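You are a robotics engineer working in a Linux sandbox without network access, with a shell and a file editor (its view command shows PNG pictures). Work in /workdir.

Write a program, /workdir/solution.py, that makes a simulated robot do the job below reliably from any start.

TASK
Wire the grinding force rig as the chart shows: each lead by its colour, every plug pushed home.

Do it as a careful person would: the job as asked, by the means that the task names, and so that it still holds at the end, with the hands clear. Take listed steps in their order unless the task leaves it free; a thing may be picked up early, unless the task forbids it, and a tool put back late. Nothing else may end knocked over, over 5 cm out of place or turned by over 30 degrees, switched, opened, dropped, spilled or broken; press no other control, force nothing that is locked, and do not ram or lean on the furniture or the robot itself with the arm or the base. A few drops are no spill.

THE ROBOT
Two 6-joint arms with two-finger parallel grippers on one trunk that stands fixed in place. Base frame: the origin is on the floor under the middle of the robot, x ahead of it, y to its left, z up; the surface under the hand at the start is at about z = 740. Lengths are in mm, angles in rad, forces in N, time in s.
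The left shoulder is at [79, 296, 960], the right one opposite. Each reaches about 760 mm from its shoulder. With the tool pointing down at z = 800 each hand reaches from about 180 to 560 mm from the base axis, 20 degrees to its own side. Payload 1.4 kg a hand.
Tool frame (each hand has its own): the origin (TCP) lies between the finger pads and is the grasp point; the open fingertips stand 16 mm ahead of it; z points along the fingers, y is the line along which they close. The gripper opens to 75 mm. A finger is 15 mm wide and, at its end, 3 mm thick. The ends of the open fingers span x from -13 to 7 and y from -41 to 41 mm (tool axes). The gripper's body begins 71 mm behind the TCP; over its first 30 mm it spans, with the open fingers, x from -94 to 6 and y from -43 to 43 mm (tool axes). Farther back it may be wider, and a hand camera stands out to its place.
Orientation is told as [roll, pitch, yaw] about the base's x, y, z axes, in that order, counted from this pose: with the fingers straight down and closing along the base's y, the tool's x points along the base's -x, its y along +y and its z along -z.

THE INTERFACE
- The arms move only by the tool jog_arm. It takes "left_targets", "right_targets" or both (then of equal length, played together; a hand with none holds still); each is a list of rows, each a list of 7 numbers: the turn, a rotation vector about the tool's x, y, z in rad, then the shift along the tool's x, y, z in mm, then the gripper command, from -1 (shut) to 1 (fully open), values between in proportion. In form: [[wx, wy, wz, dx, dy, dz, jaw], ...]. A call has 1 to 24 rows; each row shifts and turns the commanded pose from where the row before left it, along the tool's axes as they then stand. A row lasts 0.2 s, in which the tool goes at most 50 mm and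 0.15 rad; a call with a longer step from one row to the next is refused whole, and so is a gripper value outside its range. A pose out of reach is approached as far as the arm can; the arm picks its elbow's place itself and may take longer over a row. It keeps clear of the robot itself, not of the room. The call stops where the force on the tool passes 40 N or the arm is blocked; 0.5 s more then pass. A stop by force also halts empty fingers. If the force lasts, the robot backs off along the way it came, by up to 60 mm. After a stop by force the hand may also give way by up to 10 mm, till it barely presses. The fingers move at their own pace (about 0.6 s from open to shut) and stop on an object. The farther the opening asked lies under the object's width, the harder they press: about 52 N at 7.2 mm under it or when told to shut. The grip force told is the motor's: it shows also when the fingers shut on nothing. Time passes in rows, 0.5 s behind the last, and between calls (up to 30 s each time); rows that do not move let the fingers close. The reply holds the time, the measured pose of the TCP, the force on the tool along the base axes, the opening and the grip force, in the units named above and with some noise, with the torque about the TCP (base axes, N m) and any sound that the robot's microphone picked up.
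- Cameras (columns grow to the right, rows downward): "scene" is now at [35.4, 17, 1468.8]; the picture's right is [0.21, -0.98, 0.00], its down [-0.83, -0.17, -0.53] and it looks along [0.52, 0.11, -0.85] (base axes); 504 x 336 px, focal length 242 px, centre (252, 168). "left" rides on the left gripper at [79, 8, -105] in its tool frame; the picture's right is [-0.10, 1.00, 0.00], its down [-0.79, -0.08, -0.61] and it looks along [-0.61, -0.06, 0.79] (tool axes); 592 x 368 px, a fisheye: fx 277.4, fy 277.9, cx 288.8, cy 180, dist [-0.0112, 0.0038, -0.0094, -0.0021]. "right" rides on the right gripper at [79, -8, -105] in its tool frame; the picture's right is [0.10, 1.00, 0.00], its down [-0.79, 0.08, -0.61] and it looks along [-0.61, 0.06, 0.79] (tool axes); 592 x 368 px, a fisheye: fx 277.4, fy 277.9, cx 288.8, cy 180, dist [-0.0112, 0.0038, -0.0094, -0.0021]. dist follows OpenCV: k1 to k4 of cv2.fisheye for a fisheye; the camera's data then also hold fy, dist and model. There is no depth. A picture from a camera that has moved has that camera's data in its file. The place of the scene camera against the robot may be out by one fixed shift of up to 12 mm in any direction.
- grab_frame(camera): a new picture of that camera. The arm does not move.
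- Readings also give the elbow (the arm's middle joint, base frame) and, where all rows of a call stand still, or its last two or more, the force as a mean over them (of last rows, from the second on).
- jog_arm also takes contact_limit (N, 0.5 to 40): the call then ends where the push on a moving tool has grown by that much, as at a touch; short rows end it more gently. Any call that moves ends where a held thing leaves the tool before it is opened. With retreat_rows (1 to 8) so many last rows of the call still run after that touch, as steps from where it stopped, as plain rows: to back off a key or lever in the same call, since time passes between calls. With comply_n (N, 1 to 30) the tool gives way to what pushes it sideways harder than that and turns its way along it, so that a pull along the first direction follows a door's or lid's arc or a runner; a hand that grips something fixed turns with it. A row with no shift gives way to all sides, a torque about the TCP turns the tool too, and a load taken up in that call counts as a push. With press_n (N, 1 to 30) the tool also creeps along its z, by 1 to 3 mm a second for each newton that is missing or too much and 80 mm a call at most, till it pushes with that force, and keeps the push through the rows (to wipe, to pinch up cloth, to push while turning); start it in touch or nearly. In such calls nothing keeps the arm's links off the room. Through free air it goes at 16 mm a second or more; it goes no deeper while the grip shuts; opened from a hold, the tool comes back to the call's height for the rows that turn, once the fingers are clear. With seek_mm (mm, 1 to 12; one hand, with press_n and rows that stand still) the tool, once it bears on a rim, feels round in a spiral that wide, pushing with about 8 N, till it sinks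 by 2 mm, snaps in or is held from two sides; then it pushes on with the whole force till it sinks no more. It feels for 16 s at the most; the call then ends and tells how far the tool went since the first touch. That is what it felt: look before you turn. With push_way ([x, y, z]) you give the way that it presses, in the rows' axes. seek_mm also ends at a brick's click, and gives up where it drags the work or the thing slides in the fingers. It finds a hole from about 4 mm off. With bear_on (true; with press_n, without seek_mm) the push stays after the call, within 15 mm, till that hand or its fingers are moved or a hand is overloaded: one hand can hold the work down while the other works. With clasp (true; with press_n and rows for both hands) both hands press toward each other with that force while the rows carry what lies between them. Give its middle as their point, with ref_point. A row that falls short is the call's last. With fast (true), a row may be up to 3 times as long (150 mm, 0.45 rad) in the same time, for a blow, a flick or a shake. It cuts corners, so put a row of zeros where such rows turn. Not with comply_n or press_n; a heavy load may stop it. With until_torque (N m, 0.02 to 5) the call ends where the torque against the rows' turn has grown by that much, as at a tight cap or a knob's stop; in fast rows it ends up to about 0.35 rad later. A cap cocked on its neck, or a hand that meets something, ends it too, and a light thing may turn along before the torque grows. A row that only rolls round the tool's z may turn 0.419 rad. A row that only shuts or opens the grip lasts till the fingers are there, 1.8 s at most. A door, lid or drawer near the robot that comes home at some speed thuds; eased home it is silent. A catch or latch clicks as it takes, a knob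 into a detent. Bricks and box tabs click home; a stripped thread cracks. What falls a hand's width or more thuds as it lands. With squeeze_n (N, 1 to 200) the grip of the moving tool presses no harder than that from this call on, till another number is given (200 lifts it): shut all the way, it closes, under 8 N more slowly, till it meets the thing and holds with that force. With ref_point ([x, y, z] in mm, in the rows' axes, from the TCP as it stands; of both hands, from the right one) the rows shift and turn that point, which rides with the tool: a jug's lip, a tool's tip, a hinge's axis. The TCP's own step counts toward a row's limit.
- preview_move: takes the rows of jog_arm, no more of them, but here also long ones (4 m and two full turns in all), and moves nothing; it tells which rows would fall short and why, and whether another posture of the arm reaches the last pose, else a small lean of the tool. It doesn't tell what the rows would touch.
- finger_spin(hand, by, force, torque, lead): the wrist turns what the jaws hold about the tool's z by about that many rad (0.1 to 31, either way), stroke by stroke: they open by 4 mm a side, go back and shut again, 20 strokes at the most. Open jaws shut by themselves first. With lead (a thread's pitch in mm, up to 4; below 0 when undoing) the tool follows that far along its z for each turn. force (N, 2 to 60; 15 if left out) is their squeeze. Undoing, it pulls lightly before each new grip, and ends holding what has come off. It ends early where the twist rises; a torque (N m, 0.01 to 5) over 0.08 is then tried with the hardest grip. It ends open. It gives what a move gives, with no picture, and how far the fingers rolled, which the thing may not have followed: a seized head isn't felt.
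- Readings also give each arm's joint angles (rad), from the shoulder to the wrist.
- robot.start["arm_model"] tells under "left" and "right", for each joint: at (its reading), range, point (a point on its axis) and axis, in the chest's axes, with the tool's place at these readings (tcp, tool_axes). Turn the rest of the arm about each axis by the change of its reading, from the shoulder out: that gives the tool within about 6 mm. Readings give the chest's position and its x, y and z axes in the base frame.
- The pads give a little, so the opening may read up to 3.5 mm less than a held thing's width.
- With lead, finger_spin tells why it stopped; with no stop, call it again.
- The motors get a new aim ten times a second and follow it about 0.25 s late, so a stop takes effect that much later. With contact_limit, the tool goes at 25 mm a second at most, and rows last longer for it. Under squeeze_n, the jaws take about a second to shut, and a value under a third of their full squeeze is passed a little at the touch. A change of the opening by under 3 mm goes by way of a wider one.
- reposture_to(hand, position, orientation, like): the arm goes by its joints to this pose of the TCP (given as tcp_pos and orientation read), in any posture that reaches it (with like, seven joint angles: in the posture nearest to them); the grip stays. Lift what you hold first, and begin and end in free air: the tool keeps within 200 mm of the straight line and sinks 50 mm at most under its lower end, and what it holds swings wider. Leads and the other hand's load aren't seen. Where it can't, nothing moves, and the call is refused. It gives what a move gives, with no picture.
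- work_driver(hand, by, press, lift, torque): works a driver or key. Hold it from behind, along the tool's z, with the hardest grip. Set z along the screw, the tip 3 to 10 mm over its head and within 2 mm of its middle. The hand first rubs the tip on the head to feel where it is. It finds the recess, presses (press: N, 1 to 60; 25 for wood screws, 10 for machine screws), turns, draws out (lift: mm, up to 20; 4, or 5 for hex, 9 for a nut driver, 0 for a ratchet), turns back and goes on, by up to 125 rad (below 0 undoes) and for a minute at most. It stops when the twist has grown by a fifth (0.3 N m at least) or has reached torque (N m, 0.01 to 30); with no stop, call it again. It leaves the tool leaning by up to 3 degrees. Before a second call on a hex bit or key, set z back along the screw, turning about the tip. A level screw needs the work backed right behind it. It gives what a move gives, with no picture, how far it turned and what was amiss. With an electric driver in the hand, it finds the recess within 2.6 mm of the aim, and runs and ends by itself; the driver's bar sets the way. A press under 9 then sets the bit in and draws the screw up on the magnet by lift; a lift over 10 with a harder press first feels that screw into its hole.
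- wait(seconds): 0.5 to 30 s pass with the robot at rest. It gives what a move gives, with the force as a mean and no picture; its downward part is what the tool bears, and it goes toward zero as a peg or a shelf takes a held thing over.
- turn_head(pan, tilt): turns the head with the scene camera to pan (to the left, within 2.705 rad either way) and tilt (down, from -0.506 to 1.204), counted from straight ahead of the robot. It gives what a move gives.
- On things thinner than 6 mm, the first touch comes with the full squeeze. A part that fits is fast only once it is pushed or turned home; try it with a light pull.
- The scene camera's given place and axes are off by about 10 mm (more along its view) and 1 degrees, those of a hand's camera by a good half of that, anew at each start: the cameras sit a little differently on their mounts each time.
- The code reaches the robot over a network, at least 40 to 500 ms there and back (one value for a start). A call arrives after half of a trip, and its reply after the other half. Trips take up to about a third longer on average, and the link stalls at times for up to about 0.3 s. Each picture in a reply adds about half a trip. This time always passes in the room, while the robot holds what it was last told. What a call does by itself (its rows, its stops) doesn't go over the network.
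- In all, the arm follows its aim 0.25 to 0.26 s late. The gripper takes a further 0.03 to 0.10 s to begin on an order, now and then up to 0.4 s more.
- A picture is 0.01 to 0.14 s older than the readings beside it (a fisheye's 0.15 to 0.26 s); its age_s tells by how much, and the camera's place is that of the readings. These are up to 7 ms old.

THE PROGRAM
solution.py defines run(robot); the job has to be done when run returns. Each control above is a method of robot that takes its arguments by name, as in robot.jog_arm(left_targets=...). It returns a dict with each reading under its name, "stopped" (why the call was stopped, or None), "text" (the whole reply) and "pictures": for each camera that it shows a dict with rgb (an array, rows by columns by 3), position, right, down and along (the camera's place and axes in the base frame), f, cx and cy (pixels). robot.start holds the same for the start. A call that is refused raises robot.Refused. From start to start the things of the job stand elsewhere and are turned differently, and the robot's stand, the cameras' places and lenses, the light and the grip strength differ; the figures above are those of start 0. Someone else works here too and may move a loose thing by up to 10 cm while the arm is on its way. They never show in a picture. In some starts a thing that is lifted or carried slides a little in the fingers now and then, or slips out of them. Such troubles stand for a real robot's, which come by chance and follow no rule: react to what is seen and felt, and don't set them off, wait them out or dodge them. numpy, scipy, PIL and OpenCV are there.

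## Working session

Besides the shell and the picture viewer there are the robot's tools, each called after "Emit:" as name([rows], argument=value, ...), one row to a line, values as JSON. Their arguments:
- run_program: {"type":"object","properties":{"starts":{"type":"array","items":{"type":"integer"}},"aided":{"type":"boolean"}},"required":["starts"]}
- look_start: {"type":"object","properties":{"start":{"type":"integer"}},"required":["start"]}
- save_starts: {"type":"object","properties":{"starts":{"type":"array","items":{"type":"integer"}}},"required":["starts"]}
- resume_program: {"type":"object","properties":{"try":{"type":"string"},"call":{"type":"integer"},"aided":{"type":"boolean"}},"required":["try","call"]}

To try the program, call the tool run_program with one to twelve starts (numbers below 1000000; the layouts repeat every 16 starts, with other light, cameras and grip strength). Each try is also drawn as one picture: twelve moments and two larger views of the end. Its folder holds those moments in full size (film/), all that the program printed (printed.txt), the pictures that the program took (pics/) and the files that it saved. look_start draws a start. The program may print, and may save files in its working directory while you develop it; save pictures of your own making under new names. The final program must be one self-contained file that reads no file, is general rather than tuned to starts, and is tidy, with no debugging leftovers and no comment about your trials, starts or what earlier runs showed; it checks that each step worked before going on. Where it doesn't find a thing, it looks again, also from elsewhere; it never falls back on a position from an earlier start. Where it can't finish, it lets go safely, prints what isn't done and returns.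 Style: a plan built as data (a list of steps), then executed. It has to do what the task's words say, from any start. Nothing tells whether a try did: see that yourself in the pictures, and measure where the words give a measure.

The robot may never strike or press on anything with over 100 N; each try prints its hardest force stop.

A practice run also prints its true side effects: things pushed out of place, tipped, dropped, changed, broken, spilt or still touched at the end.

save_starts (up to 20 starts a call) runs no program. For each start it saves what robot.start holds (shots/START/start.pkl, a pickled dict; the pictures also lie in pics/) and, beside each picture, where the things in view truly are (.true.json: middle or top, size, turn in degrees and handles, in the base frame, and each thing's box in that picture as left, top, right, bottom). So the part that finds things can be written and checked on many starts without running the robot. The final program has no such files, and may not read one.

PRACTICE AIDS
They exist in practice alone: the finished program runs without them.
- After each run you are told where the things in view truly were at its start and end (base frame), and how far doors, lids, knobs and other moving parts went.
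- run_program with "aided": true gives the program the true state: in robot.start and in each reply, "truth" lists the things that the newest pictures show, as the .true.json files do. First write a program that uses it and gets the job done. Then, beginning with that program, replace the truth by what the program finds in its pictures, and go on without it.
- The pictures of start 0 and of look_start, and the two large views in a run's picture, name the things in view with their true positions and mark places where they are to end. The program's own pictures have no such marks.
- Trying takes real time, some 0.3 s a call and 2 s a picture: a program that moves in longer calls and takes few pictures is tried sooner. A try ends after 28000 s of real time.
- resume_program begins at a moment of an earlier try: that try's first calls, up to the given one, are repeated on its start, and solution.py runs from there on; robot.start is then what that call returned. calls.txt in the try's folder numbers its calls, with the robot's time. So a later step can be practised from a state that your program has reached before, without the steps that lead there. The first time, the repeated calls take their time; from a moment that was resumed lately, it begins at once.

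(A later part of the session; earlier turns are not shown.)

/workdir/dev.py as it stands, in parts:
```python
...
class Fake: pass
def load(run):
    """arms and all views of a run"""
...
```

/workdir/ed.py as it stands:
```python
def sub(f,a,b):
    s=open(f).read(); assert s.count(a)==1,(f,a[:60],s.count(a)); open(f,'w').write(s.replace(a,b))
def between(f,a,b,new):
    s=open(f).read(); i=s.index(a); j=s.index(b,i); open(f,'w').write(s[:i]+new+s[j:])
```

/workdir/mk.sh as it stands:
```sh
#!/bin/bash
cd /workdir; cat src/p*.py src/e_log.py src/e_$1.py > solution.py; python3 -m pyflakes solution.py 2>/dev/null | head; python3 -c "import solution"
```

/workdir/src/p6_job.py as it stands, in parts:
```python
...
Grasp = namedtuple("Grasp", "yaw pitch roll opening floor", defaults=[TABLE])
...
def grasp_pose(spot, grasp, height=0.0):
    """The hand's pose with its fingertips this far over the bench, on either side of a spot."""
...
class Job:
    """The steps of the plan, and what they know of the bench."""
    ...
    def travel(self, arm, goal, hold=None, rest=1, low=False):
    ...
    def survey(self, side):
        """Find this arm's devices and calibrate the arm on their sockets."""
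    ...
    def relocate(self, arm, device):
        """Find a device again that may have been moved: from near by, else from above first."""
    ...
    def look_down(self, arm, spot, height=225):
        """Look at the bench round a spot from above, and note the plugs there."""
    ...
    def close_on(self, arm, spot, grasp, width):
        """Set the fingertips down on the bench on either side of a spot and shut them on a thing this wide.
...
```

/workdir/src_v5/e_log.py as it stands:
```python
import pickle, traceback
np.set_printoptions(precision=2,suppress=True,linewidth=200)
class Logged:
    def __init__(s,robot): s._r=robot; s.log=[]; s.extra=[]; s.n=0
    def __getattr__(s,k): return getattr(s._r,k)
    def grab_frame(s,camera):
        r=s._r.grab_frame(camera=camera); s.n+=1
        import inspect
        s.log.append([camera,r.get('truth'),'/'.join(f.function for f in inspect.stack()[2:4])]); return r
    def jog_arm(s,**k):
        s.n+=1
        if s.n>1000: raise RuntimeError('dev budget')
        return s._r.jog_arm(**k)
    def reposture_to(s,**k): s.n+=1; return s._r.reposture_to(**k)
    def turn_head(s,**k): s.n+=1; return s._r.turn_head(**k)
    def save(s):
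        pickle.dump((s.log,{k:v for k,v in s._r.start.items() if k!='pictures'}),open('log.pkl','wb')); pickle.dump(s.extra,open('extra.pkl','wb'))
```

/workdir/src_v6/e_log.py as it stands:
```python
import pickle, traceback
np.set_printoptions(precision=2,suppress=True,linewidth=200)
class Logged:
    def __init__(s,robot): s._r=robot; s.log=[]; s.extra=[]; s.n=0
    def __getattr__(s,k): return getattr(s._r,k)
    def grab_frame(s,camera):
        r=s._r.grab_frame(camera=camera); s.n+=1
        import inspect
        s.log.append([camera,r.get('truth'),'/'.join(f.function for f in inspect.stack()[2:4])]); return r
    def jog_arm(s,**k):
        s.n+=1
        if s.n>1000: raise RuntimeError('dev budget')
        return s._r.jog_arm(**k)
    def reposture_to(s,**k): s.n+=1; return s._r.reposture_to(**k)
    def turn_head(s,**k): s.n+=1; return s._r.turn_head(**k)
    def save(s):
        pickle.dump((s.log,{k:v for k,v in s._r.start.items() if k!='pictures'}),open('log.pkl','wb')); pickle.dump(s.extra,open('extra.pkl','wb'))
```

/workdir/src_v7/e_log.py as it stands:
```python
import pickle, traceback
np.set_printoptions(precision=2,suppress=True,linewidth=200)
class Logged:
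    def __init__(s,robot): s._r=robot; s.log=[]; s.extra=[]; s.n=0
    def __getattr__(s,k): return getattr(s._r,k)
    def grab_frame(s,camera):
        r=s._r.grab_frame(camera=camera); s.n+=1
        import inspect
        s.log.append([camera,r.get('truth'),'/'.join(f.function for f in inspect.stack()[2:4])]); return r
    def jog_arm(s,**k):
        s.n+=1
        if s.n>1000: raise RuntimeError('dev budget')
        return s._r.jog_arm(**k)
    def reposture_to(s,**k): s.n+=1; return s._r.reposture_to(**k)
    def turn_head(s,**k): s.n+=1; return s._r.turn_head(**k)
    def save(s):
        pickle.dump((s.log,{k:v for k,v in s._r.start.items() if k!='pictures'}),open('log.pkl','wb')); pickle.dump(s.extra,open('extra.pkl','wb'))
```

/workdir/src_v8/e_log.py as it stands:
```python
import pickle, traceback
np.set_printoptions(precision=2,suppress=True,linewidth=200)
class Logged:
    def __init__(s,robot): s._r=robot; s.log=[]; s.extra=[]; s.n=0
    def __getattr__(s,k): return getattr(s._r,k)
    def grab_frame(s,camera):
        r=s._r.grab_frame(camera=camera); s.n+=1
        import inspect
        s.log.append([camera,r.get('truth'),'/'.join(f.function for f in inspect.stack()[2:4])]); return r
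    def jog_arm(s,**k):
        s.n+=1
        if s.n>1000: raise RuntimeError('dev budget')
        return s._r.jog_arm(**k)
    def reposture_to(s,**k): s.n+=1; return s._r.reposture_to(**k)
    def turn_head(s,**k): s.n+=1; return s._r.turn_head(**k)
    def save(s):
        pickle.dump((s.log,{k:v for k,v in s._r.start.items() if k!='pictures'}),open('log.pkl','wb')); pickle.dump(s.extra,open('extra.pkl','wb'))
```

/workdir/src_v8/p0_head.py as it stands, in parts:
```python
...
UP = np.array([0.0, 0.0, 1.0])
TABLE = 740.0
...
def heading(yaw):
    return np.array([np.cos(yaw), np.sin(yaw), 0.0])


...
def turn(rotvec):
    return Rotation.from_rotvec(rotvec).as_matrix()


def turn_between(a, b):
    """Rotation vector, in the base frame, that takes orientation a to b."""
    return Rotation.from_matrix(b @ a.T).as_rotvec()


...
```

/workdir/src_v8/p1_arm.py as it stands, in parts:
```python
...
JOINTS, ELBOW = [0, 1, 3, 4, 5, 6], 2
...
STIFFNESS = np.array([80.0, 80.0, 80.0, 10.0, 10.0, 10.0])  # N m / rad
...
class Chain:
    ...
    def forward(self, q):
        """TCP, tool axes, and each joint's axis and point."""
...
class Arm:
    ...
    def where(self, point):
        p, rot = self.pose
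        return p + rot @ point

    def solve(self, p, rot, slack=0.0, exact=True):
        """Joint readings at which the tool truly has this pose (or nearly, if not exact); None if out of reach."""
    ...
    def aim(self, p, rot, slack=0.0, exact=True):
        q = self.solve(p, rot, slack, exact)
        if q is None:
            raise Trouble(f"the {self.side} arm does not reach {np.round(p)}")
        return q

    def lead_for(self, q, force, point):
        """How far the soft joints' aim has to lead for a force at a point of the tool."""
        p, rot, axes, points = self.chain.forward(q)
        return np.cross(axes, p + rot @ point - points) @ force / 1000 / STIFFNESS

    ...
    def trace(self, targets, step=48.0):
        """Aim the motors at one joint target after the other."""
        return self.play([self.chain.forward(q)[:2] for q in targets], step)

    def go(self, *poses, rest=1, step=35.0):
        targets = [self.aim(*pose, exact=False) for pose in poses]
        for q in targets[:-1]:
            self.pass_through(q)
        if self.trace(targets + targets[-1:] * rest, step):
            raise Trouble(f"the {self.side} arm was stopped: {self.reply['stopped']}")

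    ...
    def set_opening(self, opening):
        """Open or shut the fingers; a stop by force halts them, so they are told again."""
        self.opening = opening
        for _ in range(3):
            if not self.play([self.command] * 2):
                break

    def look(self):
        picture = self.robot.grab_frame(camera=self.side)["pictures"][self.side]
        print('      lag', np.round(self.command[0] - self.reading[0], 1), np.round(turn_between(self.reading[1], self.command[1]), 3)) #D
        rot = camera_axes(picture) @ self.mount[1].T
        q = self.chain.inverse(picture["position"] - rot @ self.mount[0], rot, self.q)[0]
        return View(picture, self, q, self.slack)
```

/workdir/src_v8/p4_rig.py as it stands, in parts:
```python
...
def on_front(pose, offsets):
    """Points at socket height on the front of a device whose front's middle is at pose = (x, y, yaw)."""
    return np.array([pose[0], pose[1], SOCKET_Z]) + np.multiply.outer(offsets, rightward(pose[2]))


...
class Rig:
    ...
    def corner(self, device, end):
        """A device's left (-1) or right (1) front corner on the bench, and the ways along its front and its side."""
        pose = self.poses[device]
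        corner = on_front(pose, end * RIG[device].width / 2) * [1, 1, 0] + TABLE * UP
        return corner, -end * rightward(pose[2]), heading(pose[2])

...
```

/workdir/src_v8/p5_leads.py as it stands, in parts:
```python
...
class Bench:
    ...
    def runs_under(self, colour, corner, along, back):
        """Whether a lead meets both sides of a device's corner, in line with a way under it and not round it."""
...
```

```bash
cd /workdir; cat > t_grip.py <<'E'
from dev import *
st=pickle.load(open('/workdir/shots/4/start.pkl','rb'))
rb=Fake(); rb.start=st; rb.n=0; rb.log=[]; rb.extra=[]; rb.out=sys.stdout; job=Job(rb); L=job.arms['left']; rig=job.rig
rig.poses={'force plate':np.array([559.93,355.83,0.58]),'amplifier':np.array([526.45,121.88,-0.01])}
pose=rig.poses['force plate']; corner,along,back=rig.corner('force plate',-1)
axis=np.cross(UP,back)
L.chain.limits[ELBOW,0]=0.45
for u in (-42,-20,0):
  spot=on_front(pose,u)+55*back+47*UP
  for sgn in (-1,1):
    for pitch,roll in product((0.2,0.45,0.65,0.9),(0,0.15,0.3)):
        g=Grasp(pose[2]+sgn*np.pi/2,pitch,-sgn*roll,36,TABLE+80)
        p,rot=grasp_pose(spot,g,1); q=L.solve(p,rot)
        if q is None: continue
        tip=rot.T@(spot-p); axes=L.chain.forward(q)[2]
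        lead=lambda F,t: L.lead_for(q,F,tip)+axes@(t*axis)/1000/STIFFNESS
        print(u,sgn,pitch,roll,'q',q,'lead0',lead(24*back+13*UP,0),'lead800',lead(15*back+13*UP,800))
E
python3 t_grip.py
```

```text
-42 -1 0.2 0.15 q [-0.2   1.02  0.86  1.04  1.44 -1.19] lead0 [-0.06 -0.12 -0.12 -0.62  0.18 -0.11] lead800 [-0.03 -0.1  -0.09 -0.34  0.09 -0.06]
-42 -1 0.2 0.3 q [-0.18  0.84  1.22  0.72  1.5  -1.19] lead0 [-0.06 -0.12 -0.14 -0.65  0.19 -0.12] lead800 [-0.03 -0.1  -0.1  -0.37  0.1  -0.06]
-42 -1 0.45 0 q [-0.3   1.15  0.6   1.24  1.14 -1.26] lead0 [-0.06 -0.12 -0.11 -0.61  0.08 -0.1 ] lead800 [-0.03 -0.1  -0.08 -0.32  0.01 -0.03]
-42 -1 0.45 0.15 q [-0.29  0.91  1.08  0.86  1.18 -1.26] lead0 [-0.06 -0.12 -0.14 -0.66  0.11 -0.11] lead800 [-0.03 -0.1  -0.09 -0.36  0.03 -0.04]
-42 -1 0.45 0.3 q [-0.27  0.76  1.38  0.57  1.23 -1.26] lead0 [-0.06 -0.12 -0.15 -0.68  0.13 -0.12] lead800 [-0.03 -0.1  -0.1  -0.4   0.05 -0.04]
-42 -1 0.65 0 q [-0.37  1.07  0.82  1.09  0.94 -1.31] lead0 [-0.06 -0.12 -0.12 -0.61  0.02 -0.1 ] lead800 [-0.03 -0.1  -0.08 -0.32 -0.04 -0.01]
-42 -1 0.65 0.15 q [-0.36  0.88  1.18  0.76  0.97 -1.3 ] lead0 [-0.06 -0.12 -0.14 -0.65  0.06 -0.11] lead800 [-0.03 -0.1  -0.1  -0.36 -0.01 -0.02]
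-42 -1 0.65 0.3 q [-0.35  0.74  1.46  0.48  1.01 -1.31] lead0 [-0.06 -0.12 -0.15 -0.68  0.09 -0.12] lead800 [-0.03 -0.1  -0.1  -0.4   0.01 -0.03]
-42 -1 0.9 0 q [-0.45  1.04  0.96  0.97  0.68 -1.36] lead0 [-0.06 -0.12 -0.12 -0.56 -0.06 -0.1 ] lead800 [-0.03 -0.1  -0.08 -0.28 -0.1   0.  ]
-42 -1 0.9 0.15 q [-0.44  0.89  1.26  0.67  0.7  -1.36] lead0 [-0.06 -0.12 -0.14 -0.6  -0.   -0.11] lead800 [-0.03 -0.1  -0.09 -0.33 -0.07 -0.01]
-42 -1 0.9 0.3 q [-0.44  0.77  1.5   0.4   0.72 -1.36] lead0 [-0.06 -0.12 -0.15 -0.63  0.05 -0.12] lead800 [-0.03 -0.1  -0.1  -0.36 -0.03 -0.02]
-42 1 0.2 0.15 q [-0.22  1.06  0.77  1.23  1.81  1.94] lead0 [-0.06 -0.12 -0.12 -0.62  0.16  0.11] lead800 [-0.03 -0.1  -0.08 -0.33  0.07  0.06]
-42 1 0.2 0.3 q [-0.2   0.86  1.16  0.9   1.87  1.95] lead0 [-0.06 -0.12 -0.14 -0.65  0.18  0.12] lead800 [-0.03 -0.1  -0.1  -0.37  0.09  0.06]
-20 -1 0.2 0.15 q [-0.16  1.08  0.74  1.09  1.45 -1.15] lead0 [-0.06 -0.12 -0.12 -0.61  0.19 -0.11] lead800 [-0.04 -0.1  -0.08 -0.33  0.1  -0.06]
-20 -1 0.2 0.3 q [-0.14  0.88  1.14  0.75  1.52 -1.15] lead0 [-0.06 -0.12 -0.13 -0.64  0.2  -0.12] lead800 [-0.04 -0.1  -0.09 -0.36  0.11 -0.06]
-20 -1 0.45 0.15 q [-0.24  0.94  1.02  0.87  1.2  -1.21] lead0 [-0.06 -0.12 -0.13 -0.65  0.13 -0.11] lead800 [-0.04 -0.1  -0.09 -0.36  0.04 -0.04]
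-20 -1 0.45 0.3 q [-0.23  0.79  1.33  0.57  1.25 -1.21] lead0 [-0.06 -0.12 -0.15 -0.68  0.15 -0.12] lead800 [-0.04 -0.1  -0.1  -0.4   0.06 -0.04]
-20 -1 0.65 0 q [-0.33  1.09  0.78  1.08  0.94 -1.26] lead0 [-0.06 -0.12 -0.12 -0.61  0.04 -0.1 ] lead800 [-0.04 -0.1  -0.08 -0.32 -0.03 -0.01]
-20 -1 0.65 0.15 q [-0.31  0.89  1.16  0.75  0.98 -1.25] lead0 [-0.06 -0.12 -0.14 -0.65  0.08 -0.11] lead800 [-0.04 -0.1  -0.1  -0.36 -0.   -0.02]
-20 -1 0.65 0.3 q [-0.3   0.76  1.43  0.46  1.03 -1.26] lead0 [-0.06 -0.12 -0.15 -0.67  0.12 -0.12] lead800 [-0.04 -0.1  -0.1  -0.4   0.03 -0.03]
-20 -1 0.9 0 q [-0.41  1.04  0.96  0.91  0.69 -1.29] lead0 [-0.06 -0.12 -0.13 -0.57 -0.02 -0.1 ] lead800 [-0.04 -0.1  -0.09 -0.29 -0.08  0.  ]
-20 -1 0.9 0.15 q [-0.4   0.89  1.26  0.62  0.72 -1.29] lead0 [-0.06 -0.12 -0.14 -0.6   0.03 -0.11] lead800 [-0.04 -0.1  -0.1  -0.33 -0.05 -0.01]
-20 -1 0.9 0.3 q [-0.39  0.78  1.49  0.35  0.75 -1.3 ] lead0 [-0.06 -0.12 -0.15 -0.63  0.08 -0.12] lead800 [-0.04 -0.1  -0.1  -0.37 -0.01 -0.02]
-20 1 0.2 0.15 q [-0.18  1.14  0.62  1.31  1.81  1.98] lead0 [-0.06 -0.12 -0.11 -0.61  0.18  0.11] lead800 [-0.04 -0.1  -0.08 -0.33  0.08  0.06]
-20 1 0.2 0.3 q [-0.16  0.91  1.08  0.95  1.88  1.99] lead0 [-0.06 -0.12 -0.13 -0.64  0.2   0.12] lead800 [-0.04 -0.1  -0.09 -0.36  0.1   0.06]
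0 -1 0.2 0.15 q [-0.12  1.15  0.6   1.15  1.46 -1.12] lead0 [-0.07 -0.12 -0.11 -0.6   0.21 -0.11] lead800 [-0.04 -0.1  -0.08 -0.33  0.1  -0.06]
0 -1 0.2 0.3 q [-0.1   0.92  1.06  0.79  1.53 -1.11] lead0 [-0.07 -0.12 -0.13 -0.63  0.22 -0.12] lead800 [-0.04 -0.1  -0.09 -0.36  0.12 -0.06]
0 -1 0.45 0.15 q [-0.21  0.97  0.96  0.89  1.21 -1.18] lead0 [-0.07 -0.12 -0.13 -0.65  0.15 -0.11] lead800 [-0.04 -0.1  -0.09 -0.36  0.05 -0.04]
0 -1 0.45 0.3 q [-0.19  0.81  1.29  0.58  1.27 -1.18] lead0 [-0.07 -0.12 -0.14 -0.67  0.17 -0.12] lead800 [-0.04 -0.1  -0.1  -0.39  0.07 -0.04]
0 -1 0.65 0 q [-0.29  1.12  0.73  1.07  0.95 -1.21] lead0 [-0.07 -0.12 -0.12 -0.61  0.06 -0.1 ] lead800 [-0.04 -0.1  -0.08 -0.32 -0.02 -0.01]
0 -1 0.65 0.15 q [-0.28  0.91  1.12  0.74  1.   -1.21] lead0 [-0.07 -0.12 -0.14 -0.65  0.1  -0.11] lead800 [-0.04 -0.1  -0.1  -0.36  0.01 -0.02]
0 -1 0.65 0.3 q [-0.26  0.78  1.4   0.45  1.05 -1.22] lead0 [-0.07 -0.12 -0.15 -0.67  0.14 -0.12] lead800 [-0.04 -0.1  -0.1  -0.4   0.04 -0.03]
0 -1 0.9 0 q [-0.37  1.05  0.96  0.87  0.7  -1.24] lead0 [-0.07 -0.12 -0.13 -0.57  0.   -0.1 ] lead800 [-0.04 -0.1  -0.09 -0.3  -0.07  0.  ]
0 -1 0.9 0.15 q [-0.36  0.9   1.25  0.58  0.73 -1.24] lead0 [-0.07 -0.12 -0.14 -0.61  0.05 -0.11] lead800 [-0.04 -0.1  -0.1  -0.34 -0.03 -0.01]
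0 -1 0.9 0.3 q [-0.35  0.79  1.48  0.31  0.77 -1.25] lead0 [-0.07 -0.12 -0.15 -0.63  0.1  -0.12] lead800 [-0.04 -0.1  -0.1  -0.37  0.01 -0.02]
```

```bash
cd /workdir; cat > src/e_grip.py <<'E'
def _exp(robot):
    job=Job(robot); job.survey('left'); rig=job.rig; dev='force plate'; end=-1
    arm=job.arms['left']
    first=rig.poses[dev].copy(); corner,along,back=c0=rig.corner(dev,end)
    pose=rig.poses[dev]; axis=np.cross(UP,back)
    spot=on_front(pose,35*end)+55*heading(pose[2])+47*UP
    arm.chain.limits[ELBOW,0]=0.6
    for roll,pitch in product(np.arange(0,0.3,0.025),(0.65,)):
        grasp=Grasp(pose[2]+end*np.pi/2,pitch,-end*roll,36,TABLE+80)
        if arm.solve(*grasp_pose(spot,grasp,10)) is not None: break
    print(grasp,arm.solve(*grasp_pose(spot,grasp,10)))
    arm.opening=grasp.opening
    job.travel(arm,grasp_pose(spot,grasp,45))
    job.close_on(arm,spot,grasp,20); print('width',arm.width); arm.look(); print('call',robot.n)
    p0,rot0=arm.pose; tip=rot0.T@(spot-p0); hinge=spot+45*back-87*UP
    def at(th,fu,fb,tau):
        R=turn(axis*th); rot=R@rot0
        q=arm.aim(hinge+R@(spot-hinge)-rot@tip,rot,arm.slack,exact=False)
        return q+arm.lead_for(q,fu*UP+fb*back,tip)+arm.chain.forward(q)[2]@axis*tau/1000/STIFFNESS
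    def plate(): return [(t['centre'],t['yaw'],t['tilt']) for t in robot.log[-1][1] or [] if t['name'] in('force plate',)]
    for tau in (900,400):
        full=np.array([0.0,13,(2700-585-tau)/87,tau])
        for k in (0.2,0.4,0.55,0.7,0.8,0.9,0.95,1.0,1.05,1.1,1.15,1.2,1.25,1.3,1.35):
            w=full*k; w[1]=min(w[1]*1.3,14)
            stop=arm.trace([at(*w)]*2,step=20); arm.look(); e=arm.where(tip)-spot
            th=turn_between(rot0,arm.pose[1])@axis
            print('  k',k,w,'|',np.array([e@back,e@along,e[2]]),round(th,3),np.array([arm.force@back,arm.force@along,arm.force[2]]),arm.width,stop,len(robot.log)-1,plate())
            if stop or arm.cut_short or e@back>16 or arm.width>24: break
        if not stop: arm.trace([at(*(w*k)) for k in np.linspace(0.9,0,10)],step=20)
        arm.look(); e=arm.where(tip)-spot; print('  eased',np.array([e@back,e@along,e[2]]),turn_between(rot0,arm.pose[1]),arm.width,plate())
        if abs(e@back)>8: break
    arm.set_opening(40)
    p,rot=arm.pose
    arm.go((p+40*UP-15*heading(pose[2]),rot),step=15)
    arm.chain.limits[ELBOW,0]=0.74
    job.relocate(arm,dev)
    c=rig.corner(dev,-1)[0]-c0[0]
    u=job.look_down(arm,rig.corner(dev,-1)[0]+6*UP).runs_under('red',*rig.corner(dev,-1))
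    print('DONE',u,'pose',rig.poses[dev]-first,'corner',c@c0[1],c@c0[2],'pic',len(robot.log)-1)
def run(robot):
    robot=Logged(robot); import sys; robot.out=sys.stdout;  sys.stdout=open('trace.txt','w',buffering=1)
    try: _exp(robot)
    except Exception: traceback.print_exc()
    robot.save(); sys.stdout=robot.out
E
./mk.sh grip
```

```text
(no output)
```

Emit:
run_program(starts=[4], aided=true)

```text
start 4: the program ran to its end; ended at 61 s after 49 calls; force stops 0; side effects: none; picture: runs/082_start4/film.png
truly, at the start (base frame, mm): red lead middle [523.0, 335.0, 742.0]; red plug middle [565.0, 536.0, 746.0], turned -11.0 degrees; red plug middle [481.0, 135.0, 746.0], turned -12.0 degrees; green lead middle [419.0, 265.0, 742.0]; green plug middle [420.0, 469.0, 746.0], turned 0.0 degrees; green plug middle [418.0, 60.0, 746.0], turned 0.0 degrees; blue lead middle [354.0, 337.0, 742.0]; blue plug middle [392.0, 538.0, 746.0], turned -11.0 degrees; blue plug middle [315.0, 136.0, 746.0], turned -11.0 degrees; white lead middle [350.0, -122.0, 742.0]; white plug middle [343.0, 22.0, 746.0], turned 3.0 degrees; white plug middle [358.0, -267.0, 746.0], turned 3.0 degrees; yellow lead middle [385.0, -54.0, 742.0]; yellow plug middle [375.0, 90.0, 746.0], turned 4.0 degrees; yellow plug middle [394.0, -199.0, 746.0], turned 4.0 degrees; logger middle [576.0, -83.0, 782.0], turned -87.0 degrees
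truly, at the end (base frame, mm): red lead middle [523.0, 335.0, 742.0]; red plug middle [565.0, 536.0, 746.0], turned -11.0 degrees; red plug middle [481.0, 135.0, 746.0], turned -12.0 degrees; green lead middle [419.0, 265.0, 742.0]; green plug middle [420.0, 469.0, 746.0], turned 0.0 degrees; green plug middle [418.0, 60.0, 746.0], turned 0.0 degrees; blue lead middle [354.0, 337.0, 742.0]; blue plug middle [392.0, 538.0, 746.0], turned -11.0 degrees; blue plug middle [315.0, 136.0, 746.0], turned -11.0 degrees; white lead middle [350.0, -122.0, 742.0]; white plug middle [343.0, 22.0, 746.0], turned 3.0 degrees; white plug middle [358.0, -267.0, 746.0], turned 3.0 degrees; yellow lead middle [385.0, -54.0, 742.0]; yellow plug middle [375.0, 90.0, 746.0], turned 4.0 degrees; yellow plug middle [394.0, -199.0, 746.0], turned 4.0 degrees; force plate middle [607.0, 388.0, 790.0], turned -56.0 degrees
```

```bash
cd /workdir; cp solution_v8.py solution.py; grep -v "   lag" $(ls -d runs/*_start4 | tail -1)/trace.txt | cut -c1-240
```

```text
left 8 14 [0.31 0.39 0.45 0.52] {'force plate': array([559.95, 355.94,   0.58]), 'amplifier': array([526.35, 122.05,  -0.01])}
Grasp(yaw=np.float64(-0.9925158564034245), pitch=0.65, roll=np.float64(0.0), opening=36, floor=820.0) [-0.37  1.    0.89  1.02  0.92 -1.28]
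   down 0 0 0.5 -2 [-3.2 -0.6  1.2] [ 1.08 -2.61 -7.48] 0.0
width 20.2
call 27
  k 0.2 [  0.     3.38   2.79 180.  ] | [ 2.29 -2.34  2.36] 0.001 [5.49 0.   0.1 ] 20.2 None 9 [([607.0, 388.0, 790.0], -56.0, 1)]
  k 0.4 [  0.     6.76   5.59 360.  ] | [ 3.2  -2.29  3.4 ] -0.002 [ 3.34  0.74 -3.2 ] 20.2 None 10 [([607.0, 388.0, 790.0], -56.0, 1)]
      ! 32 stopped in row 3 (left hand): the arm was blocked; the commanded pose is now the measured one
  k 0.55 [  0.     9.29   7.68 495.  ] | [ 2.01 -2.59  1.51] 0.005 [ 2.39  0.   -1.5 ] 20.2 stopped in row 3 (left hand): the arm was blocked; the commanded pose is now the measured one 11 [([607.0, 388.0, 790.0], -56.0, 1)]
  eased [ 2.01 -2.59  1.51] [-0.01  0.    0.02] 20.2 [([607.0, 388.0, 790.0], -56.0, 1)]
  k 0.2 [ 0.    3.38  3.94 80.  ] | [ 2.55 -1.99  2.64] 0.001 [-3.8   0.15 -5.1 ] 20.2 None 13 [([607.0, 388.0, 790.0], -56.0, 1)]
      ! 37 stopped in row 4 (left hand): the arm was blocked; the commanded pose is now the measured one
  k 0.4 [  0.     6.76   7.89 160.  ] | [ 1.88 -2.65  1.44] 0.005 [ 2.37  1.31 -2.  ] 20.2 stopped in row 4 (left hand): the arm was blocked; the commanded pose is now the measured one 14 [([607.0, 388.0, 790.0], -56.0, 1)]
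  eased [ 1.88 -2.65  1.44] [-0.01  0.    0.02] 20.2 [([607.0, 388.0, 790.0], -56.0, 1)]
   relocate force plate
   moved [-1.33  1.02  0.01]
DONE True pose [-1.33  1.02  0.01] corner -1.571762621879295 -1.4592344723555886 pic 19
```

```bash
cd /workdir; for r in 070 076 082 065 069 079; do echo == $r; grep -B1 "  push\|  k \|  lift\|  pull\|blocked" runs/${r}_start4/trace.txt | grep -v "^--" | cut -c1-100 | paste - - | cut -c1-170 | head -24; done; grep -l blocked runs/*/trace.txt
```

```text
== 070
      lag [11.3 10.3 19.3] [ 0.01 -0.08  0.03]	  push 5 None [ 0.7  -0.17  1.23] [-5.4 -2.6 -0.9] 5.9 22 [([607.0, 388.0, 790.0], -56.0, 1), [395.0
      lag [19.4 19.5 39.9] [ 0.02 -0.15  0.06]	  push 10 None [ 1.64 -0.66  2.14] [-7.  -5.6 -0.3] 8.9 23 [([607.0, 389.0, 790.0], -56.0, 1), [395.
      lag [25.5 28.3 60.8] [ 0.02 -0.23  0.07]	  push 15 None [ 3.24 -1.45  3.5 ] [-12.6  -7.2   0.2] 14.5 24 [([607.0, 389.0, 791.0], -56.0, 1), [
      lag [29.5 35.2 77.9] [ 0.03 -0.28  0.1 ]	  push 19 None [ 4.33 -2.23  4.01] [-16.7  -9.1  -0.4] 19.0 25 [([607.0, 389.0, 791.0], -56.0, 1), [
      lag [31.8 41.  91. ] [ 0.03 -0.33  0.11]	  push 22 None [ 4.81 -2.5   4.32] [-18.4 -10.8   1.3] 21.3 26 [([607.0, 389.0, 791.0], -56.0, 1), [
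      lag [32.9 45.1 99.1] [ 0.03 -0.36  0.12]	  push 24 None [ 5.06 -2.37  5.01] [-19.5 -11.8   0. ] 22.8 27 [([607.0, 389.0, 791.0], -56.0, 1), [
      lag [ 33.8  48.8 107.9] [ 0.03 -0.39  0.13]	  push 26 None [ 5.55 -2.67  5.49] [-19.9 -12.4  -1.6] 23.4 28 [([607.0, 389.0, 791.0], -56.0, 1), [
      lag [ 34.2  51.4 114.6] [ 0.03 -0.41  0.14]	  push 27.5 None [ 6.06 -2.92  5.64] [-21.7 -14.5   0.4] 26.1 29 [([607.0, 389.0, 791.0], -56.0, 1),
      lag [ 34.6  54.3 121. ] [ 0.04 -0.43  0.15]	  push 29 None [ 6.28 -3.09  5.97] [-22.6 -14.2  -0.8] 26.7 30 [([607.0, 389.0, 791.0], -56.0, 2), [
      lag [ 34.5  57.1 127.2] [ 0.04 -0.45  0.16]	  push 30.5 None [ 6.89 -3.08  6.61] [-24.5 -14.7  -0.3] 28.6 31 [([608.0, 389.0, 791.0], -56.0, 2),
      lag [ 34.4  59.8 133.6] [ 0.04 -0.48  0.16]	  push 32 None [ 7.33 -3.16  7.03] [-22.6 -14.3  -1.2] 26.7 32 [([608.0, 389.0, 791.0], -56.0, 2), [
      ! 90 stopped in row 2 (left hand): the arm was blocked (hand on something outside); the comman	      lag [0. 0. 0.] [0. 0. 0.]
  push 33.5 stopped in row 2 (left hand): the arm was blocked (hand on something outside); the comma	      lag [-0.1  0.5  0. ] [0. 0. 0.]
  pull 2 push 0 8.4 [ 5.2  6.1 -2.5] 11.9 None | [ 0.89 -0.05  1.16] [-4.1 -1.5  1.4] 34 [([607.0, 3	      lag [-0.4  0.8  0.1] [0. 0. 0.]
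  pull 2 push 0 9.0 [ 3.8  5.5 -1.2] 11.9 None | [0.84 0.25 0.99] [-3.4 -2.3  2.7] 35 [([607.0, 389.	      lag [-0.4  0.8  0. ] [ 0.  0. -0.]
  pull 4 push 0 11.5 [ 5.8  7.7 -1.2] 11.9 None | [0.8  0.18 1.03] [-2.1 -2.6  1.4] 36 [([607.0, 389	      lag [-0.4  0.8  0. ] [ 0.  0. -0.]
  pull 6 push 0 13.3 [ 5.6  7.7 -0.6] 11.9 None | [0.8  0.18 1.03] [-3.7 -1.4  1.4] 37 [([607.0, 389	      lag [-0.4  0.8  0. ] [0. 0. 0.]
  pull 8 push 0 15.0 [ 7.2  9.6 -1.6] 11.9 None | [0.83 0.23 1.04] [-2.5 -2.1  1.9] 38 [([607.0, 389	      lag [-0.4  0.8 -0.1] [0. 0. 0.]
  pull 10 push 0 16.5 [ 6.7 12.6 -1.9] 11.9 None | [0.83 0.23 1.11] [-2.6 -1.7  0.7] 39 [([607.0, 38	
== 076
      lag [13.4 16.3 22.3] [ 0.03 -0.08  0.05]	  push 5 None [0.27 0.77 2.12] [-3.1 -2.9 -1.1] 4.2 22 [([607.0, 388.0, 790.0], -56.0, 1), [565.0, 5
      lag [22.5 29.7 46.2] [ 0.05 -0.16  0.09]	  push 10 None [ 2.44 -0.92  3.83] [-7.3 -3.9  0.4] 8.2 23 [([607.0, 389.0, 790.0], -56.0, 1), [565.
      lag [29.1 43.3 71.3] [ 0.08 -0.25  0.13]	  push 15 None [ 3.96 -1.85  4.95] [-11.1  -7.4  -1. ] 13.3 24 [([607.0, 389.0, 791.0], -56.0, 1), [
      ! 73 stopped in row 2 (left hand): the arm was blocked (hand on something outside); the comman	      lag [0. 0. 0.] [0. 0. 0.]
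  push 19 stopped in row 2 (left hand): the arm was blocked (hand on something outside); the command	      lag [ 0.1 -0.3  0. ] [-0. -0. -0.]
  pull 2 push 0 9.3 [ 2.7  3.2 -0.7] 11.9 None | [-0.31  0.82  1.29] [ 0.4 -0.7  1. ] 26 [([607.0, 3	      lag [ 0.1 -0.3  0. ] [-0. -0. -0.]
  pull 2 push 0 10.9 [ 3.4 -0.5 -2. ] 11.9 None | [-0.31  0.82  1.29] [-0.2  0.6 -0.1] 27 [([607.0, 	      lag [ 0.1 -0.3  0. ] [-0.   -0.   -0.01]
  pull 4 push 0 15.2 [ 5.8  3.9 -1.6] 11.9 None | [-0.37  0.99  1.33] [-0.5 -1.6  1.1] 28 [([607.0, 	      lag [ 0.2 -0.3  0.1] [-0.   -0.   -0.01]
  pull 4 push 0 16.1 [ 8.   4.7 -2.3] 11.9 None | [-0.42  0.95  1.27] [-0.9 -1.5  1.7] 29 [([607.0, 	      lag [ 0.2 -0.3  0.1] [-0.   -0.   -0.01]
  pull 6 push 0 17.8 [ 7.5  4.1 -1.8] 11.9 None | [-0.42  0.95  1.27] [-0.5 -0.6  0.6] 30 [([607.0, 	      lag [ 0.2 -0.3  0.1] [-0.   -0.   -0.01]
  pull 8 push 0 21.4 [10.1  3.9 -3.6] 11.9 None | [-0.42  0.95  1.27] [-1.2 -1.3  0.8] 31 [([607.0, 	      lag [ 0.2 -0.3  0.1] [-0.   -0.   -0.01]
  pull 8 push 0 22.1 [ 9.8  5.5 -2.3] 11.9 None | [-0.42  0.95  1.27] [ 0.2 -0.9  0.1] 32 [([607.0, 	      lag [ 0.2 -0.4  0.1] [-0.   -0.   -0.01]
  pull 10 push 0 27.8 [10.2  6.5 -2.9] 11.9 None | [-0.36  0.84  1.27] [-0.9  0.7  0.4] 33 [([607.0,	      lag [ 0.2 -0.4  0.1] [-0.    0.   -0.01]
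  pull 10 push 0 31.4 [10.7  7.8 -4.2] 11.9 None | [-0.2   0.94  1.43] [-1.1 -0.2  0.9] 34 [([607.0,	      lag [ 0.3 -0.4  0.1] [-0.   -0.   -0.01]
  pull 10 push 0 36.0 [11.4  8.9 -2.6] 11.9 None | [-0.44  0.89  1.34] [-1.1 -1.9  0.2] 35 [([607.0,	      lag [ 0.3 -0.2  0.2] [-0.   -0.   -0.01]
  pull 10 push 0 41.5 [10.7  9.4 -3.1] 11.9 None | [-0.55  1.07  1.26] [-2.1 -0.8  1.1] 36 [([607.0,	      lag [ 0.3 -0.1  0.2] [-0.   -0.   -0.01]
  pull 10 push 0 43.9 [10.1  8.9 -2.7] 11.9 None | [-0.6   1.16  1.26] [-1.6 -1.1  2.4] 37 [([607.0,	
== 082
      lag [19.1  6.3 20.5] [ 0.03 -0.1  -0.01]	  k 0.2 [  0.     3.38   2.79 180.  ] | [ 2.29 -2.34  2.36] 0.001 [5.49 0.   0.1 ] 20.2 None 9 [([60
      lag [36.9 14.4 45.3] [ 0.06 -0.2  -0.01]	  k 0.4 [  0.     6.76   5.59 360.  ] | [ 3.2  -2.29  3.4 ] -0.002 [ 3.34  0.74 -3.2 ] 20.2 None 10 
      ! 32 stopped in row 3 (left hand): the arm was blocked; the commanded pose is now the measured	      lag [0. 0. 0.] [0. 0. 0.]
  k 0.55 [  0.     9.29   7.68 495.  ] | [ 2.01 -2.59  1.51] 0.005 [ 2.39  0.   -1.5 ] 20.2 stopped 	      lag [27.1 12.3 25.4] [ 0.06 -0.14 -0.01]
  k 0.2 [ 0.    3.38  3.94 80.  ] | [ 2.55 -1.99  2.64] 0.001 [-3.8   0.15 -5.1 ] 20.2 None 13 [([60	      ! 37 stopped in row 4 (left hand): the arm was blocked; the com
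      lag [0. 0. 0.] [0. 0. 0.]	  k 0.4 [  0.     6.76   7.89 160.  ] | [ 1.88 -2.65  1.44] 0.005 [ 2.37  1.31 -2.  ] 20.2 stopped i
== 065
      lag [11.3  0.5 27.4] [ 0.   -0.07 -0.01]	  lift 5 [ 0.66 -0.44  2.42] [ 1.7  0.3 -6.7] 20.2 None [([606.0, 388.0, 790.0], -56.0, 1), [565.0, 
      lag [17.8  0.5 41.5] [ 0.01 -0.11 -0.01]	  lift 8 [ 0.99 -0.39  3.22] [ -1.6  -0.8 -10.7] 20.2 None [([607.0, 388.0, 791.0], -56.0, 1), [565.
      lag [23.6 -0.1 55.8] [ 0.01 -0.15 -0.02]	  lift 11 [ 1.13 -0.1   3.91] [ -0.5  -1.5 -11.1] 20.2 None [([606.0, 388.0, 790.0], -56.0, 1), [565
      lag [28.5 -0.2 69.8] [ 0.01 -0.19 -0.02]	  lift 14 [ 1.97 -0.48  5.29] [  6.3   2.  -11.7] 20.2 None [([606.0, 388.0, 790.0], -56.0, 1), [565
      lag [28.5 -0.  69.7] [ 0.01 -0.19 -0.02]	  pull 2 7.8 [-0.58  0.48 -6.54] [1.2 0.4 1.1] 11.5 None | [ 2.02 -0.7   5.43] [  7.9   3.6 -11.2] 2
      lag [28.6 -0.1 69.8] [ 0.01 -0.19 -0.03]	  pull 2 8.4 [-0.1   0.08 -1.37] [ 3.3  5.5 -1.3] 11.5 None | [ 1.89 -0.55  5.46] [ 6.3  3.1 -9.9] 2
      lag [28.6 -0.1 69.8] [ 0.01 -0.19 -0.03]	  pull 4 10.2 [ 0.29 -0.24 -1.81] [ 2.5  2.6 -0.9] 11.5 None | [ 1.89 -0.55  5.46] [  6.    2.3 -11.
      lag [28.6 -0.  69.8] [ 0.01 -0.19 -0.03]	  pull 6 11.9 [ 0.6  -0.5  -2.52] [ 5.2  6.7 -1.1] 11.5 None | [ 1.9  -0.68  5.45] [  7.5   3.4 -10.
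      lag [34.  -0.2 86.2] [ 0.02 -0.23 -0.03]	  pull 8 14.9 [ 0.98 -0.82 -5.24] [ 6.6  9.6 -1.7] 11.5 None | [ 1.43 -1.07  6.57] [ -2.2   0.5 -18.
      lag [34.  -0.2 86.3] [ 0.02 -0.23 -0.03]	  pull 8 15.2 [ 0.68 -0.57 -3.56] [ 6.9  9.  -0.7] 11.5 None | [ 1.43 -1.07  6.47] [ -2.5  -1.5 -18.
      lag [34.4  0.2 86.4] [ 0.02 -0.24 -0.03]	  pull 10 17.4 [-0.33  0.27 -4.97] [ 7.6 10.6 -2.5] 11.5 None | [ 1.13 -1.48  6.43] [ -2.8  -2.  -17
      lag [34.6  0.3 86.3] [ 0.02 -0.24 -0.03]	  pull 10 18.4 [-0.21  0.18 -4.39] [ 7.6 10.7 -1.9] 11.5 None | [ 0.84 -1.6   6.39] [ -1.7  -1.  -17
      lag [35.2  1.1 86.2] [ 0.03 -0.24 -0.04]	  pull 12 22.5 [-2.49  2.07 -4.82] [ 7.3 12.7 -3. ] 11.5 None | [ 0.28 -2.48  6.57] [ -4.2  -2.3 -16
== 069
      lag [ 3.3  5.3 -5.1] [ 0.01 -0.    0.01]	  pull 2 push 0 7.8 [ 1.9  2.8 -0.7] 11.9 None | [0.28 0.19 0.27] [-7.  -1.8  3.5] 22 [([607.0, 389.
      lag [ 3.   5.3 -5.1] [0.01 0.   0.01]	  pull 2 push 0 8.5 [ 2.9  3.7 -1.3] 11.9 None | [0.57 0.32 0.27] [-7.6 -3.6  4.7] 23 [([607.0, 389.
      lag [ 2.9  5.5 -5.2] [0.01 0.   0.01]	  pull 5 push 0 12.7 [ 2.6  4.3 -1.1] 11.9 None | [0.55 0.46 0.36] [-7.9 -3.7  5.4] 24 [([607.0, 389
      lag [ 2.8  5.7 -5.2] [0.01 0.   0.01]	  pull 5 push 0 12.9 [ 5.1  7.  -1.7] 11.9 None | [0.54 0.8  0.34] [-7.3 -2.2  4.2] 25 [([607.0, 389
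      lag [ 2.8  5.8 -5.2] [0.01 0.   0.01]	  pull 8 push 0 16.0 [ 7.4  8.3 -1.5] 11.9 None | [0.49 0.86 0.35] [-6.1 -4.   4.2] 26 [([607.0, 389
      lag [ 2.7  6.  -5.3] [0.01 0.   0.01]	  pull 8 push 0 16.7 [ 7.4  8.4 -2.9] 11.9 None | [0.47 1.   0.44] [-7.7 -3.   4.4] 27 [([607.0, 389
      lag [10.5 11.2 18.8] [ 0.01 -0.07  0.03]	  pull 8 push 5 16.9 [ 7.5  9.7 -1.5] 11.9 None | [1.03 1.14 1.89] [-6.3 -2.9  0. ] 28 [([607.0, 389
      lag [18.6 20.2 39.5] [ 0.02 -0.15  0.06]	  pull 8 push 10 17.7 [ 7.   8.4 -0.8] 11.9 None | [1.83 0.44 2.44] [-7.7 -4.7 -0.4] 29 [([607.0, 38
      lag [25.  29.1 60.6] [ 0.02 -0.23  0.08]	  pull 8 push 15 21.2 [ 6.   8.3 -2.4] 11.9 None | [ 3.2  -0.51  3.54] [-12.4  -7.8  -1.7] 30 [([607
      lag [24.9 29.1 60.7] [ 0.02 -0.23  0.08]	  pull 8 push 15 21.9 [ 7.2  9.4 -1.2] 11.9 None | [ 3.29 -0.45  3.48] [-13.1  -7.2  -0.1] 31 [([607
      lag [26.8 33.  69. ] [ 0.02 -0.26  0.09]	  pull 8 push 17 23.1 [ 6.9  8.7 -1.3] 11.9 None | [ 3.77 -0.4   3.9 ] [-16.4  -9.5   1. ] 32 [([607
      lag [28.6 36.9 77.4] [ 0.03 -0.28  0.1 ]	  pull 8 push 19 23.5 [ 6.5  8.3 -1.9] 11.9 None | [ 4.16 -0.5   4.44] [-16.8 -10.    0.9] 33 [([607
      lag [30.2 40.4 86.3] [ 0.03 -0.32  0.11]	  pull 8 push 21 25.7 [ 5.8  7.9 -2.2] 11.9 None | [ 4.72 -0.94  4.57] [-18.1 -11.6   0.7] 34 [([607
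      lag [31.5 44.3 94.7] [ 0.03 -0.34  0.12]	  pull 8 push 23 27.1 [ 5.8  8.3 -0.9] 11.9 None | [ 5.1  -1.01  5.14] [-18.6 -12.   -0.2] 35 [([607
      lag [ 32.4  47.9 103.4] [ 0.03 -0.37  0.13]	  pull 8 push 25 29.9 [ 6.4  7.7 -1.5] 11.9 None | [ 5.64 -1.2   5.43] [-20.5 -12.3   0.1] 36 [([608
      lag [ 33.2  51.8 111.8] [ 0.03 -0.4   0.14]	  pull 8 push 27 40.6 [ 4.9  5.9 -0.6] 11.9 None | [ 5.97 -1.41  5.95] [-22.2 -12.9  -0.7] 37 [([608
      lag [ 33.2  51.8 111.9] [ 0.04 -0.4   0.14]	  pull 8 push 27 59.8 [ 5.1  5.4 -1.3] 11.9 None | [ 6.05 -1.51  6.01] [-22.6 -13.5  -1. ] 38 [([608
      lag [ 33.3  51.9 112.2] [ 0.04 -0.41  0.14]	  pull 8 push 27 86.2 [3.2 3.6 1.5] 11.9 None | [ 5.96 -1.46  5.84] [-22.8 -13.7   0.4] 39 [([608.0,
      lag [ 33.3  52.  112.1] [ 0.04 -0.41  0.14]	  pull 8 push 27 95.0 [ 4.9  7.4 -1.3] 11.9 None | [ 5.92 -1.4   5.93] [-23.1 -14.    1.3] 40 [([608
      lag [ 33.3  52.  112.1] [ 0.04 -0.41  0.14]	  pull 8 push 27 98.4 [ 6.   8.  -0.8] 11.9 None | [ 5.92 -1.4   5.93] [-23.7 -13.    1.1] 41 [([608
      lag [ 33.3  52.  112.1] [ 0.04 -0.41  0.14]	  pull 8 push 27 98.9 [ 5.6  8.8 -2.3] 11.5 None | [ 5.93 -1.5   5.96] [-22.7 -13.6   0.4] 42 [([608
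      lag [ 33.4  52.1 112.1] [ 0.04 -0.41  0.14]	  pull 9 push 27 99.7 [ 7.   7.5 -0.9] 11.5 None | [ 5.83 -1.47  5.99] [-24.5 -15.    0.5] 43 [([608
      lag [ 33.3  52.1 112.1] [ 0.03 -0.41  0.14]	  pull 10 push 27 100.4 [ 7.8 10.1 -2.2] 11.5 None | [ 5.94 -1.19  5.96] [-23.2 -14.5   0.5] 44 [([6
      lag [ 33.3  52.1 112.1] [ 0.03 -0.41  0.14]	  pull 11 push 27 101.5 [ 7.5  8.9 -1.5] 11.5 None | [ 5.94 -1.19  5.96] [-24.1 -13.8  -0.1] 45 [([6
== 079
      lag [-15.5   1.3   0.9] [0.01 0.05 0.01]	  pull 4 13.0 [-1.19 -2.7  -0.57] [ 2.5 -1.6 -0.5] 2.9 12.6 None 11 [([607.0, 388.0, 790.0], -56.0, 
      lag [-21.6   2.1   3.2] [0.01 0.07 0.02]	  pull 4 19.9 [-0.69 -1.55 -3.23] [ 5.  -0.6  0.1] 4.8 12.6 None 12 [([607.0, 388.0, 790.0], -56.0, 
      lag [-26.    1.5   2.9] [0.01 0.08 0.02]	  pull 4 22.7 [ 0.34  0.76 -2.95] [ 4.7 -0.6 -0.2] 4.5 12.6 None 13 [([607.0, 388.0, 790.0], -56.0, 
      lag [-35.7   1.3   3.6] [0.02 0.12 0.03]	  pull 6 26.7 [ 0.26  0.6  -3.14] [ 8.1 -2.4  0.4] 8.4 12.6 None 14 [([607.0, 388.0, 790.0], -56.0, 
      lag [-44.4   2.    4.4] [0.02 0.17 0.03]	  pull 8 32.1 [-0.29 -0.65 -2.85] [ 7.2 -3.2 -0.8] 7.9 12.6 None 15 [([607.0, 388.0, 790.0], -56.0, 
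      lag [-54.3   1.7   6. ] [0.02 0.2  0.04]	  pull 10 37.8 [-0.2  -0.44 -3.03] [10.5 -3.3 -1.2] 10.9 12.6 None 16 [([607.0, 388.0, 790.0], -56.0
      lag [-62.3   0.5   7.8] [0.02 0.24 0.04]	  pull 12 45.2 [-0.05 -0.11 -3.05] [11.1 -4.1 -0.9] 11.8 12.6 None 17 [([607.0, 388.0, 790.0], -56.0
      lag [-66.   -0.9   7. ] [0.02 0.24 0.05]	  pull 12 48.8 [ 1.28  2.89 -2.24] [11.5 -4.6 -0.7] 12.4 12.6 None 18 [([607.0, 388.0, 790.0], -56.0
      lag [-67.5  -2.5   7.2] [0.01 0.25 0.05]	  pull 12 51.1 [ 2.21  4.98 -2.45] [13.4 -4.7 -1.2] 14.2 12.6 None 19 [([607.0, 388.0, 790.0], -56.0
      lag [-71.8  -3.7   6.9] [0.01 0.27 0.05]	  pull 13 54.1 [ 2.59  5.84 -1.35] [12.2 -4.9 -1.9] 13.1 12.6 None 20 [([607.0, 388.0, 790.0], -56.0
      lag [-76.1  -3.4   8.4] [0.01 0.29 0.05]	  pull 14 57.0 [ 2.48  5.59 -1.7 ] [13.9 -6.3 -1.4] 15.3 12.6 None 21 [([607.0, 388.0, 790.0], -56.0
      lag [-79.6  -4.6   8.6] [0.01 0.31 0.05]	  pull 15 60.9 [ 2.77  6.25 -0.74] [13.3 -6.  -1.4] 14.6 12.6 None 22 [([606.0, 388.0, 790.0], -56.0
      lag [-81.3  -5.5   8.7] [0.01 0.31 0.05]	  pull 15 63.0 [ 3.57  8.05 -0.95] [15.  -5.2 -1.7] 15.8 12.6 None 23 [([606.0, 388.0, 790.0], -56.0
      lag [-83.5  -4.6  10.7] [0.01 0.32 0.06]	  pull 16 66.5 [ 2.91  6.56 -1.63] [14.1 -4.  -0.7] 14.5 12.6 None 24 [([606.0, 388.0, 790.0], -56.0
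      lag [-86.   -5.5  10.4] [0.01 0.33 0.06]	  pull 16 67.6 [ 3.81  8.6  -1.37] [15.5 -5.5 -1.9] 16.4 12.6 None 25 [([606.0, 388.0, 790.0], -56.0
      lag [-90.9  -7.1  11.2] [0.01 0.35 0.07]	  pull 17 68.7 [ 4.49 10.14 -1.1 ] [17.2 -6.  -1.5] 18.2 12.6 None 26 [([606.0, 388.0, 790.0], -56.0
      lag [-95.1  -7.2  12.2] [0.   0.37 0.07]	  pull 18 69.8 [ 4.51 10.18 -0.83] [16.8 -7.5 -1.8] 18.4 12.6 None 27 [([606.0, 388.0, 790.0], -56.0
      lag [-100.    -8.2   13.3] [0.   0.39 0.07]	  pull 19 70.6 [ 4.92 11.1  -0.64] [18.5 -8.  -1.5] 20.2 12.6 None 28 [([606.0, 388.0, 790.0], -56.0
      lag [-104.2   -9.1   14.8] [0.01 0.41 0.07]	  pull 20 71.7 [ 5.3  11.97 -0.73] [19.4 -7.2 -2.2] 20.7 12.6 None 29 [([606.0, 388.0, 790.0], -56.0
      lag [-108.7   -9.    15.8] [0.01 0.43 0.08]	  pull 21 72.3 [ 5.29 11.94 -0.33] [19.7 -8.2 -1.1] 21.3 12.6 None 30 [([606.0, 388.0, 790.0], -56.0
      lag [-112.8   -9.7   17.5] [0.01 0.45 0.07]	  pull 22 73.2 [ 5.5  12.42 -0.44] [21.1 -7.1 -2. ] 22.2 12.6 None 31 [([606.0, 388.0, 790.0], -56.0
      lag [-115.4   -8.5   19.8] [0.01 0.47 0.08]	  pull 23 74.7 [ 4.82 10.88 -1.18] [21.4 -7.6 -1.9] 22.6 12.6 None 32 [([606.0, 388.0, 790.0], -56.0
      lag [-120.9  -10.6   20.3] [0.01 0.48 0.08]	  pull 24 75.6 [ 5.68 12.83 -0.36] [22.3 -8.9 -1.8] 24.0 12.6 None 33 [([606.0, 388.0, 790.0], -56.0
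runs/028_start17/trace.txt
runs/028_start22/trace.txt
runs/028_start23/trace.txt
runs/028_start24/trace.txt
runs/028_start26/trace.txt
runs/032_start29/trace.txt
runs/032_start31/trace.txt
runs/032_start38/trace.txt
runs/035_start41/trace.txt
runs/035_start43/trace.txt
runs/035_start45/trace.txt
runs/035_start50/trace.txt
runs/035_start54/trace.txt
runs/041_start52/trace.txt
runs/042_start36/trace.txt
runs/042_start4/trace.txt
runs/042_start52/trace.txt
runs/042_start68/trace.txt
runs/045_start36/trace.txt
runs/045_start4/trace.txt
runs/050_start4/trace.txt
runs/056_start4/trace.txt
runs/057_start47/trace.txt
runs/057_start49/trace.txt
runs/057_start53/trace.txt
runs/070_start4/trace.txt
runs/076_start4/trace.txt
runs/082_start4/trace.txt
```

```bash
cd /workdir; python3 - <<'E'
from ed import *
f='src/e_grip.py'
s=open(f).read()
a=s.index("    for tau in (900,400):"); b=s.index("    arm.set_opening(40)")
s=s[:a]+'''    ramp=[np.array([0.11,13,8,1000])*k for k in np.linspace(0.08,1,12)]+[np.array([0.11,13,fb,1000]) for fb in np.arange(9,18.1,1)]
    done=[]
    for w in ramp:
        stop=arm.trace([at(*w)]*2); arm.look(); e=arm.where(tip)-spot; done.append(w)
        th=turn_between(rot0,arm.pose[1])@axis
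        print('  k',w,'|',np.array([e@back,e@along,e[2]]),round(th,3),np.array([arm.force@back,arm.force@along,arm.force[2]]),arm.width,stop,len(robot.log)-1,plate())
        if stop or arm.cut_short or e@back>18 or arm.width>26: break
    if not stop: arm.trace([at(*w) for w in done[::-1]+[np.zeros(4)]*2])
    arm.look(); e=arm.where(tip)-spot; print('  eased',np.array([e@back,e@along,e[2]]),turn_between(rot0,arm.pose[1]),arm.width,plate())
'''+s[b:]
s=s.replace("arm.chain.limits[ELBOW,0]=0.6\n","print(robot.start['arm_model']['left']['range']); arm.chain.limits[ELBOW,0]=0.95\n").replace("    def at(th,","    arm.chain.limits[ELBOW,0]=0.3\n    def at(th,")
open(f,'w').write(s)
E
./mk.sh grip
```

```text
(no output)
```

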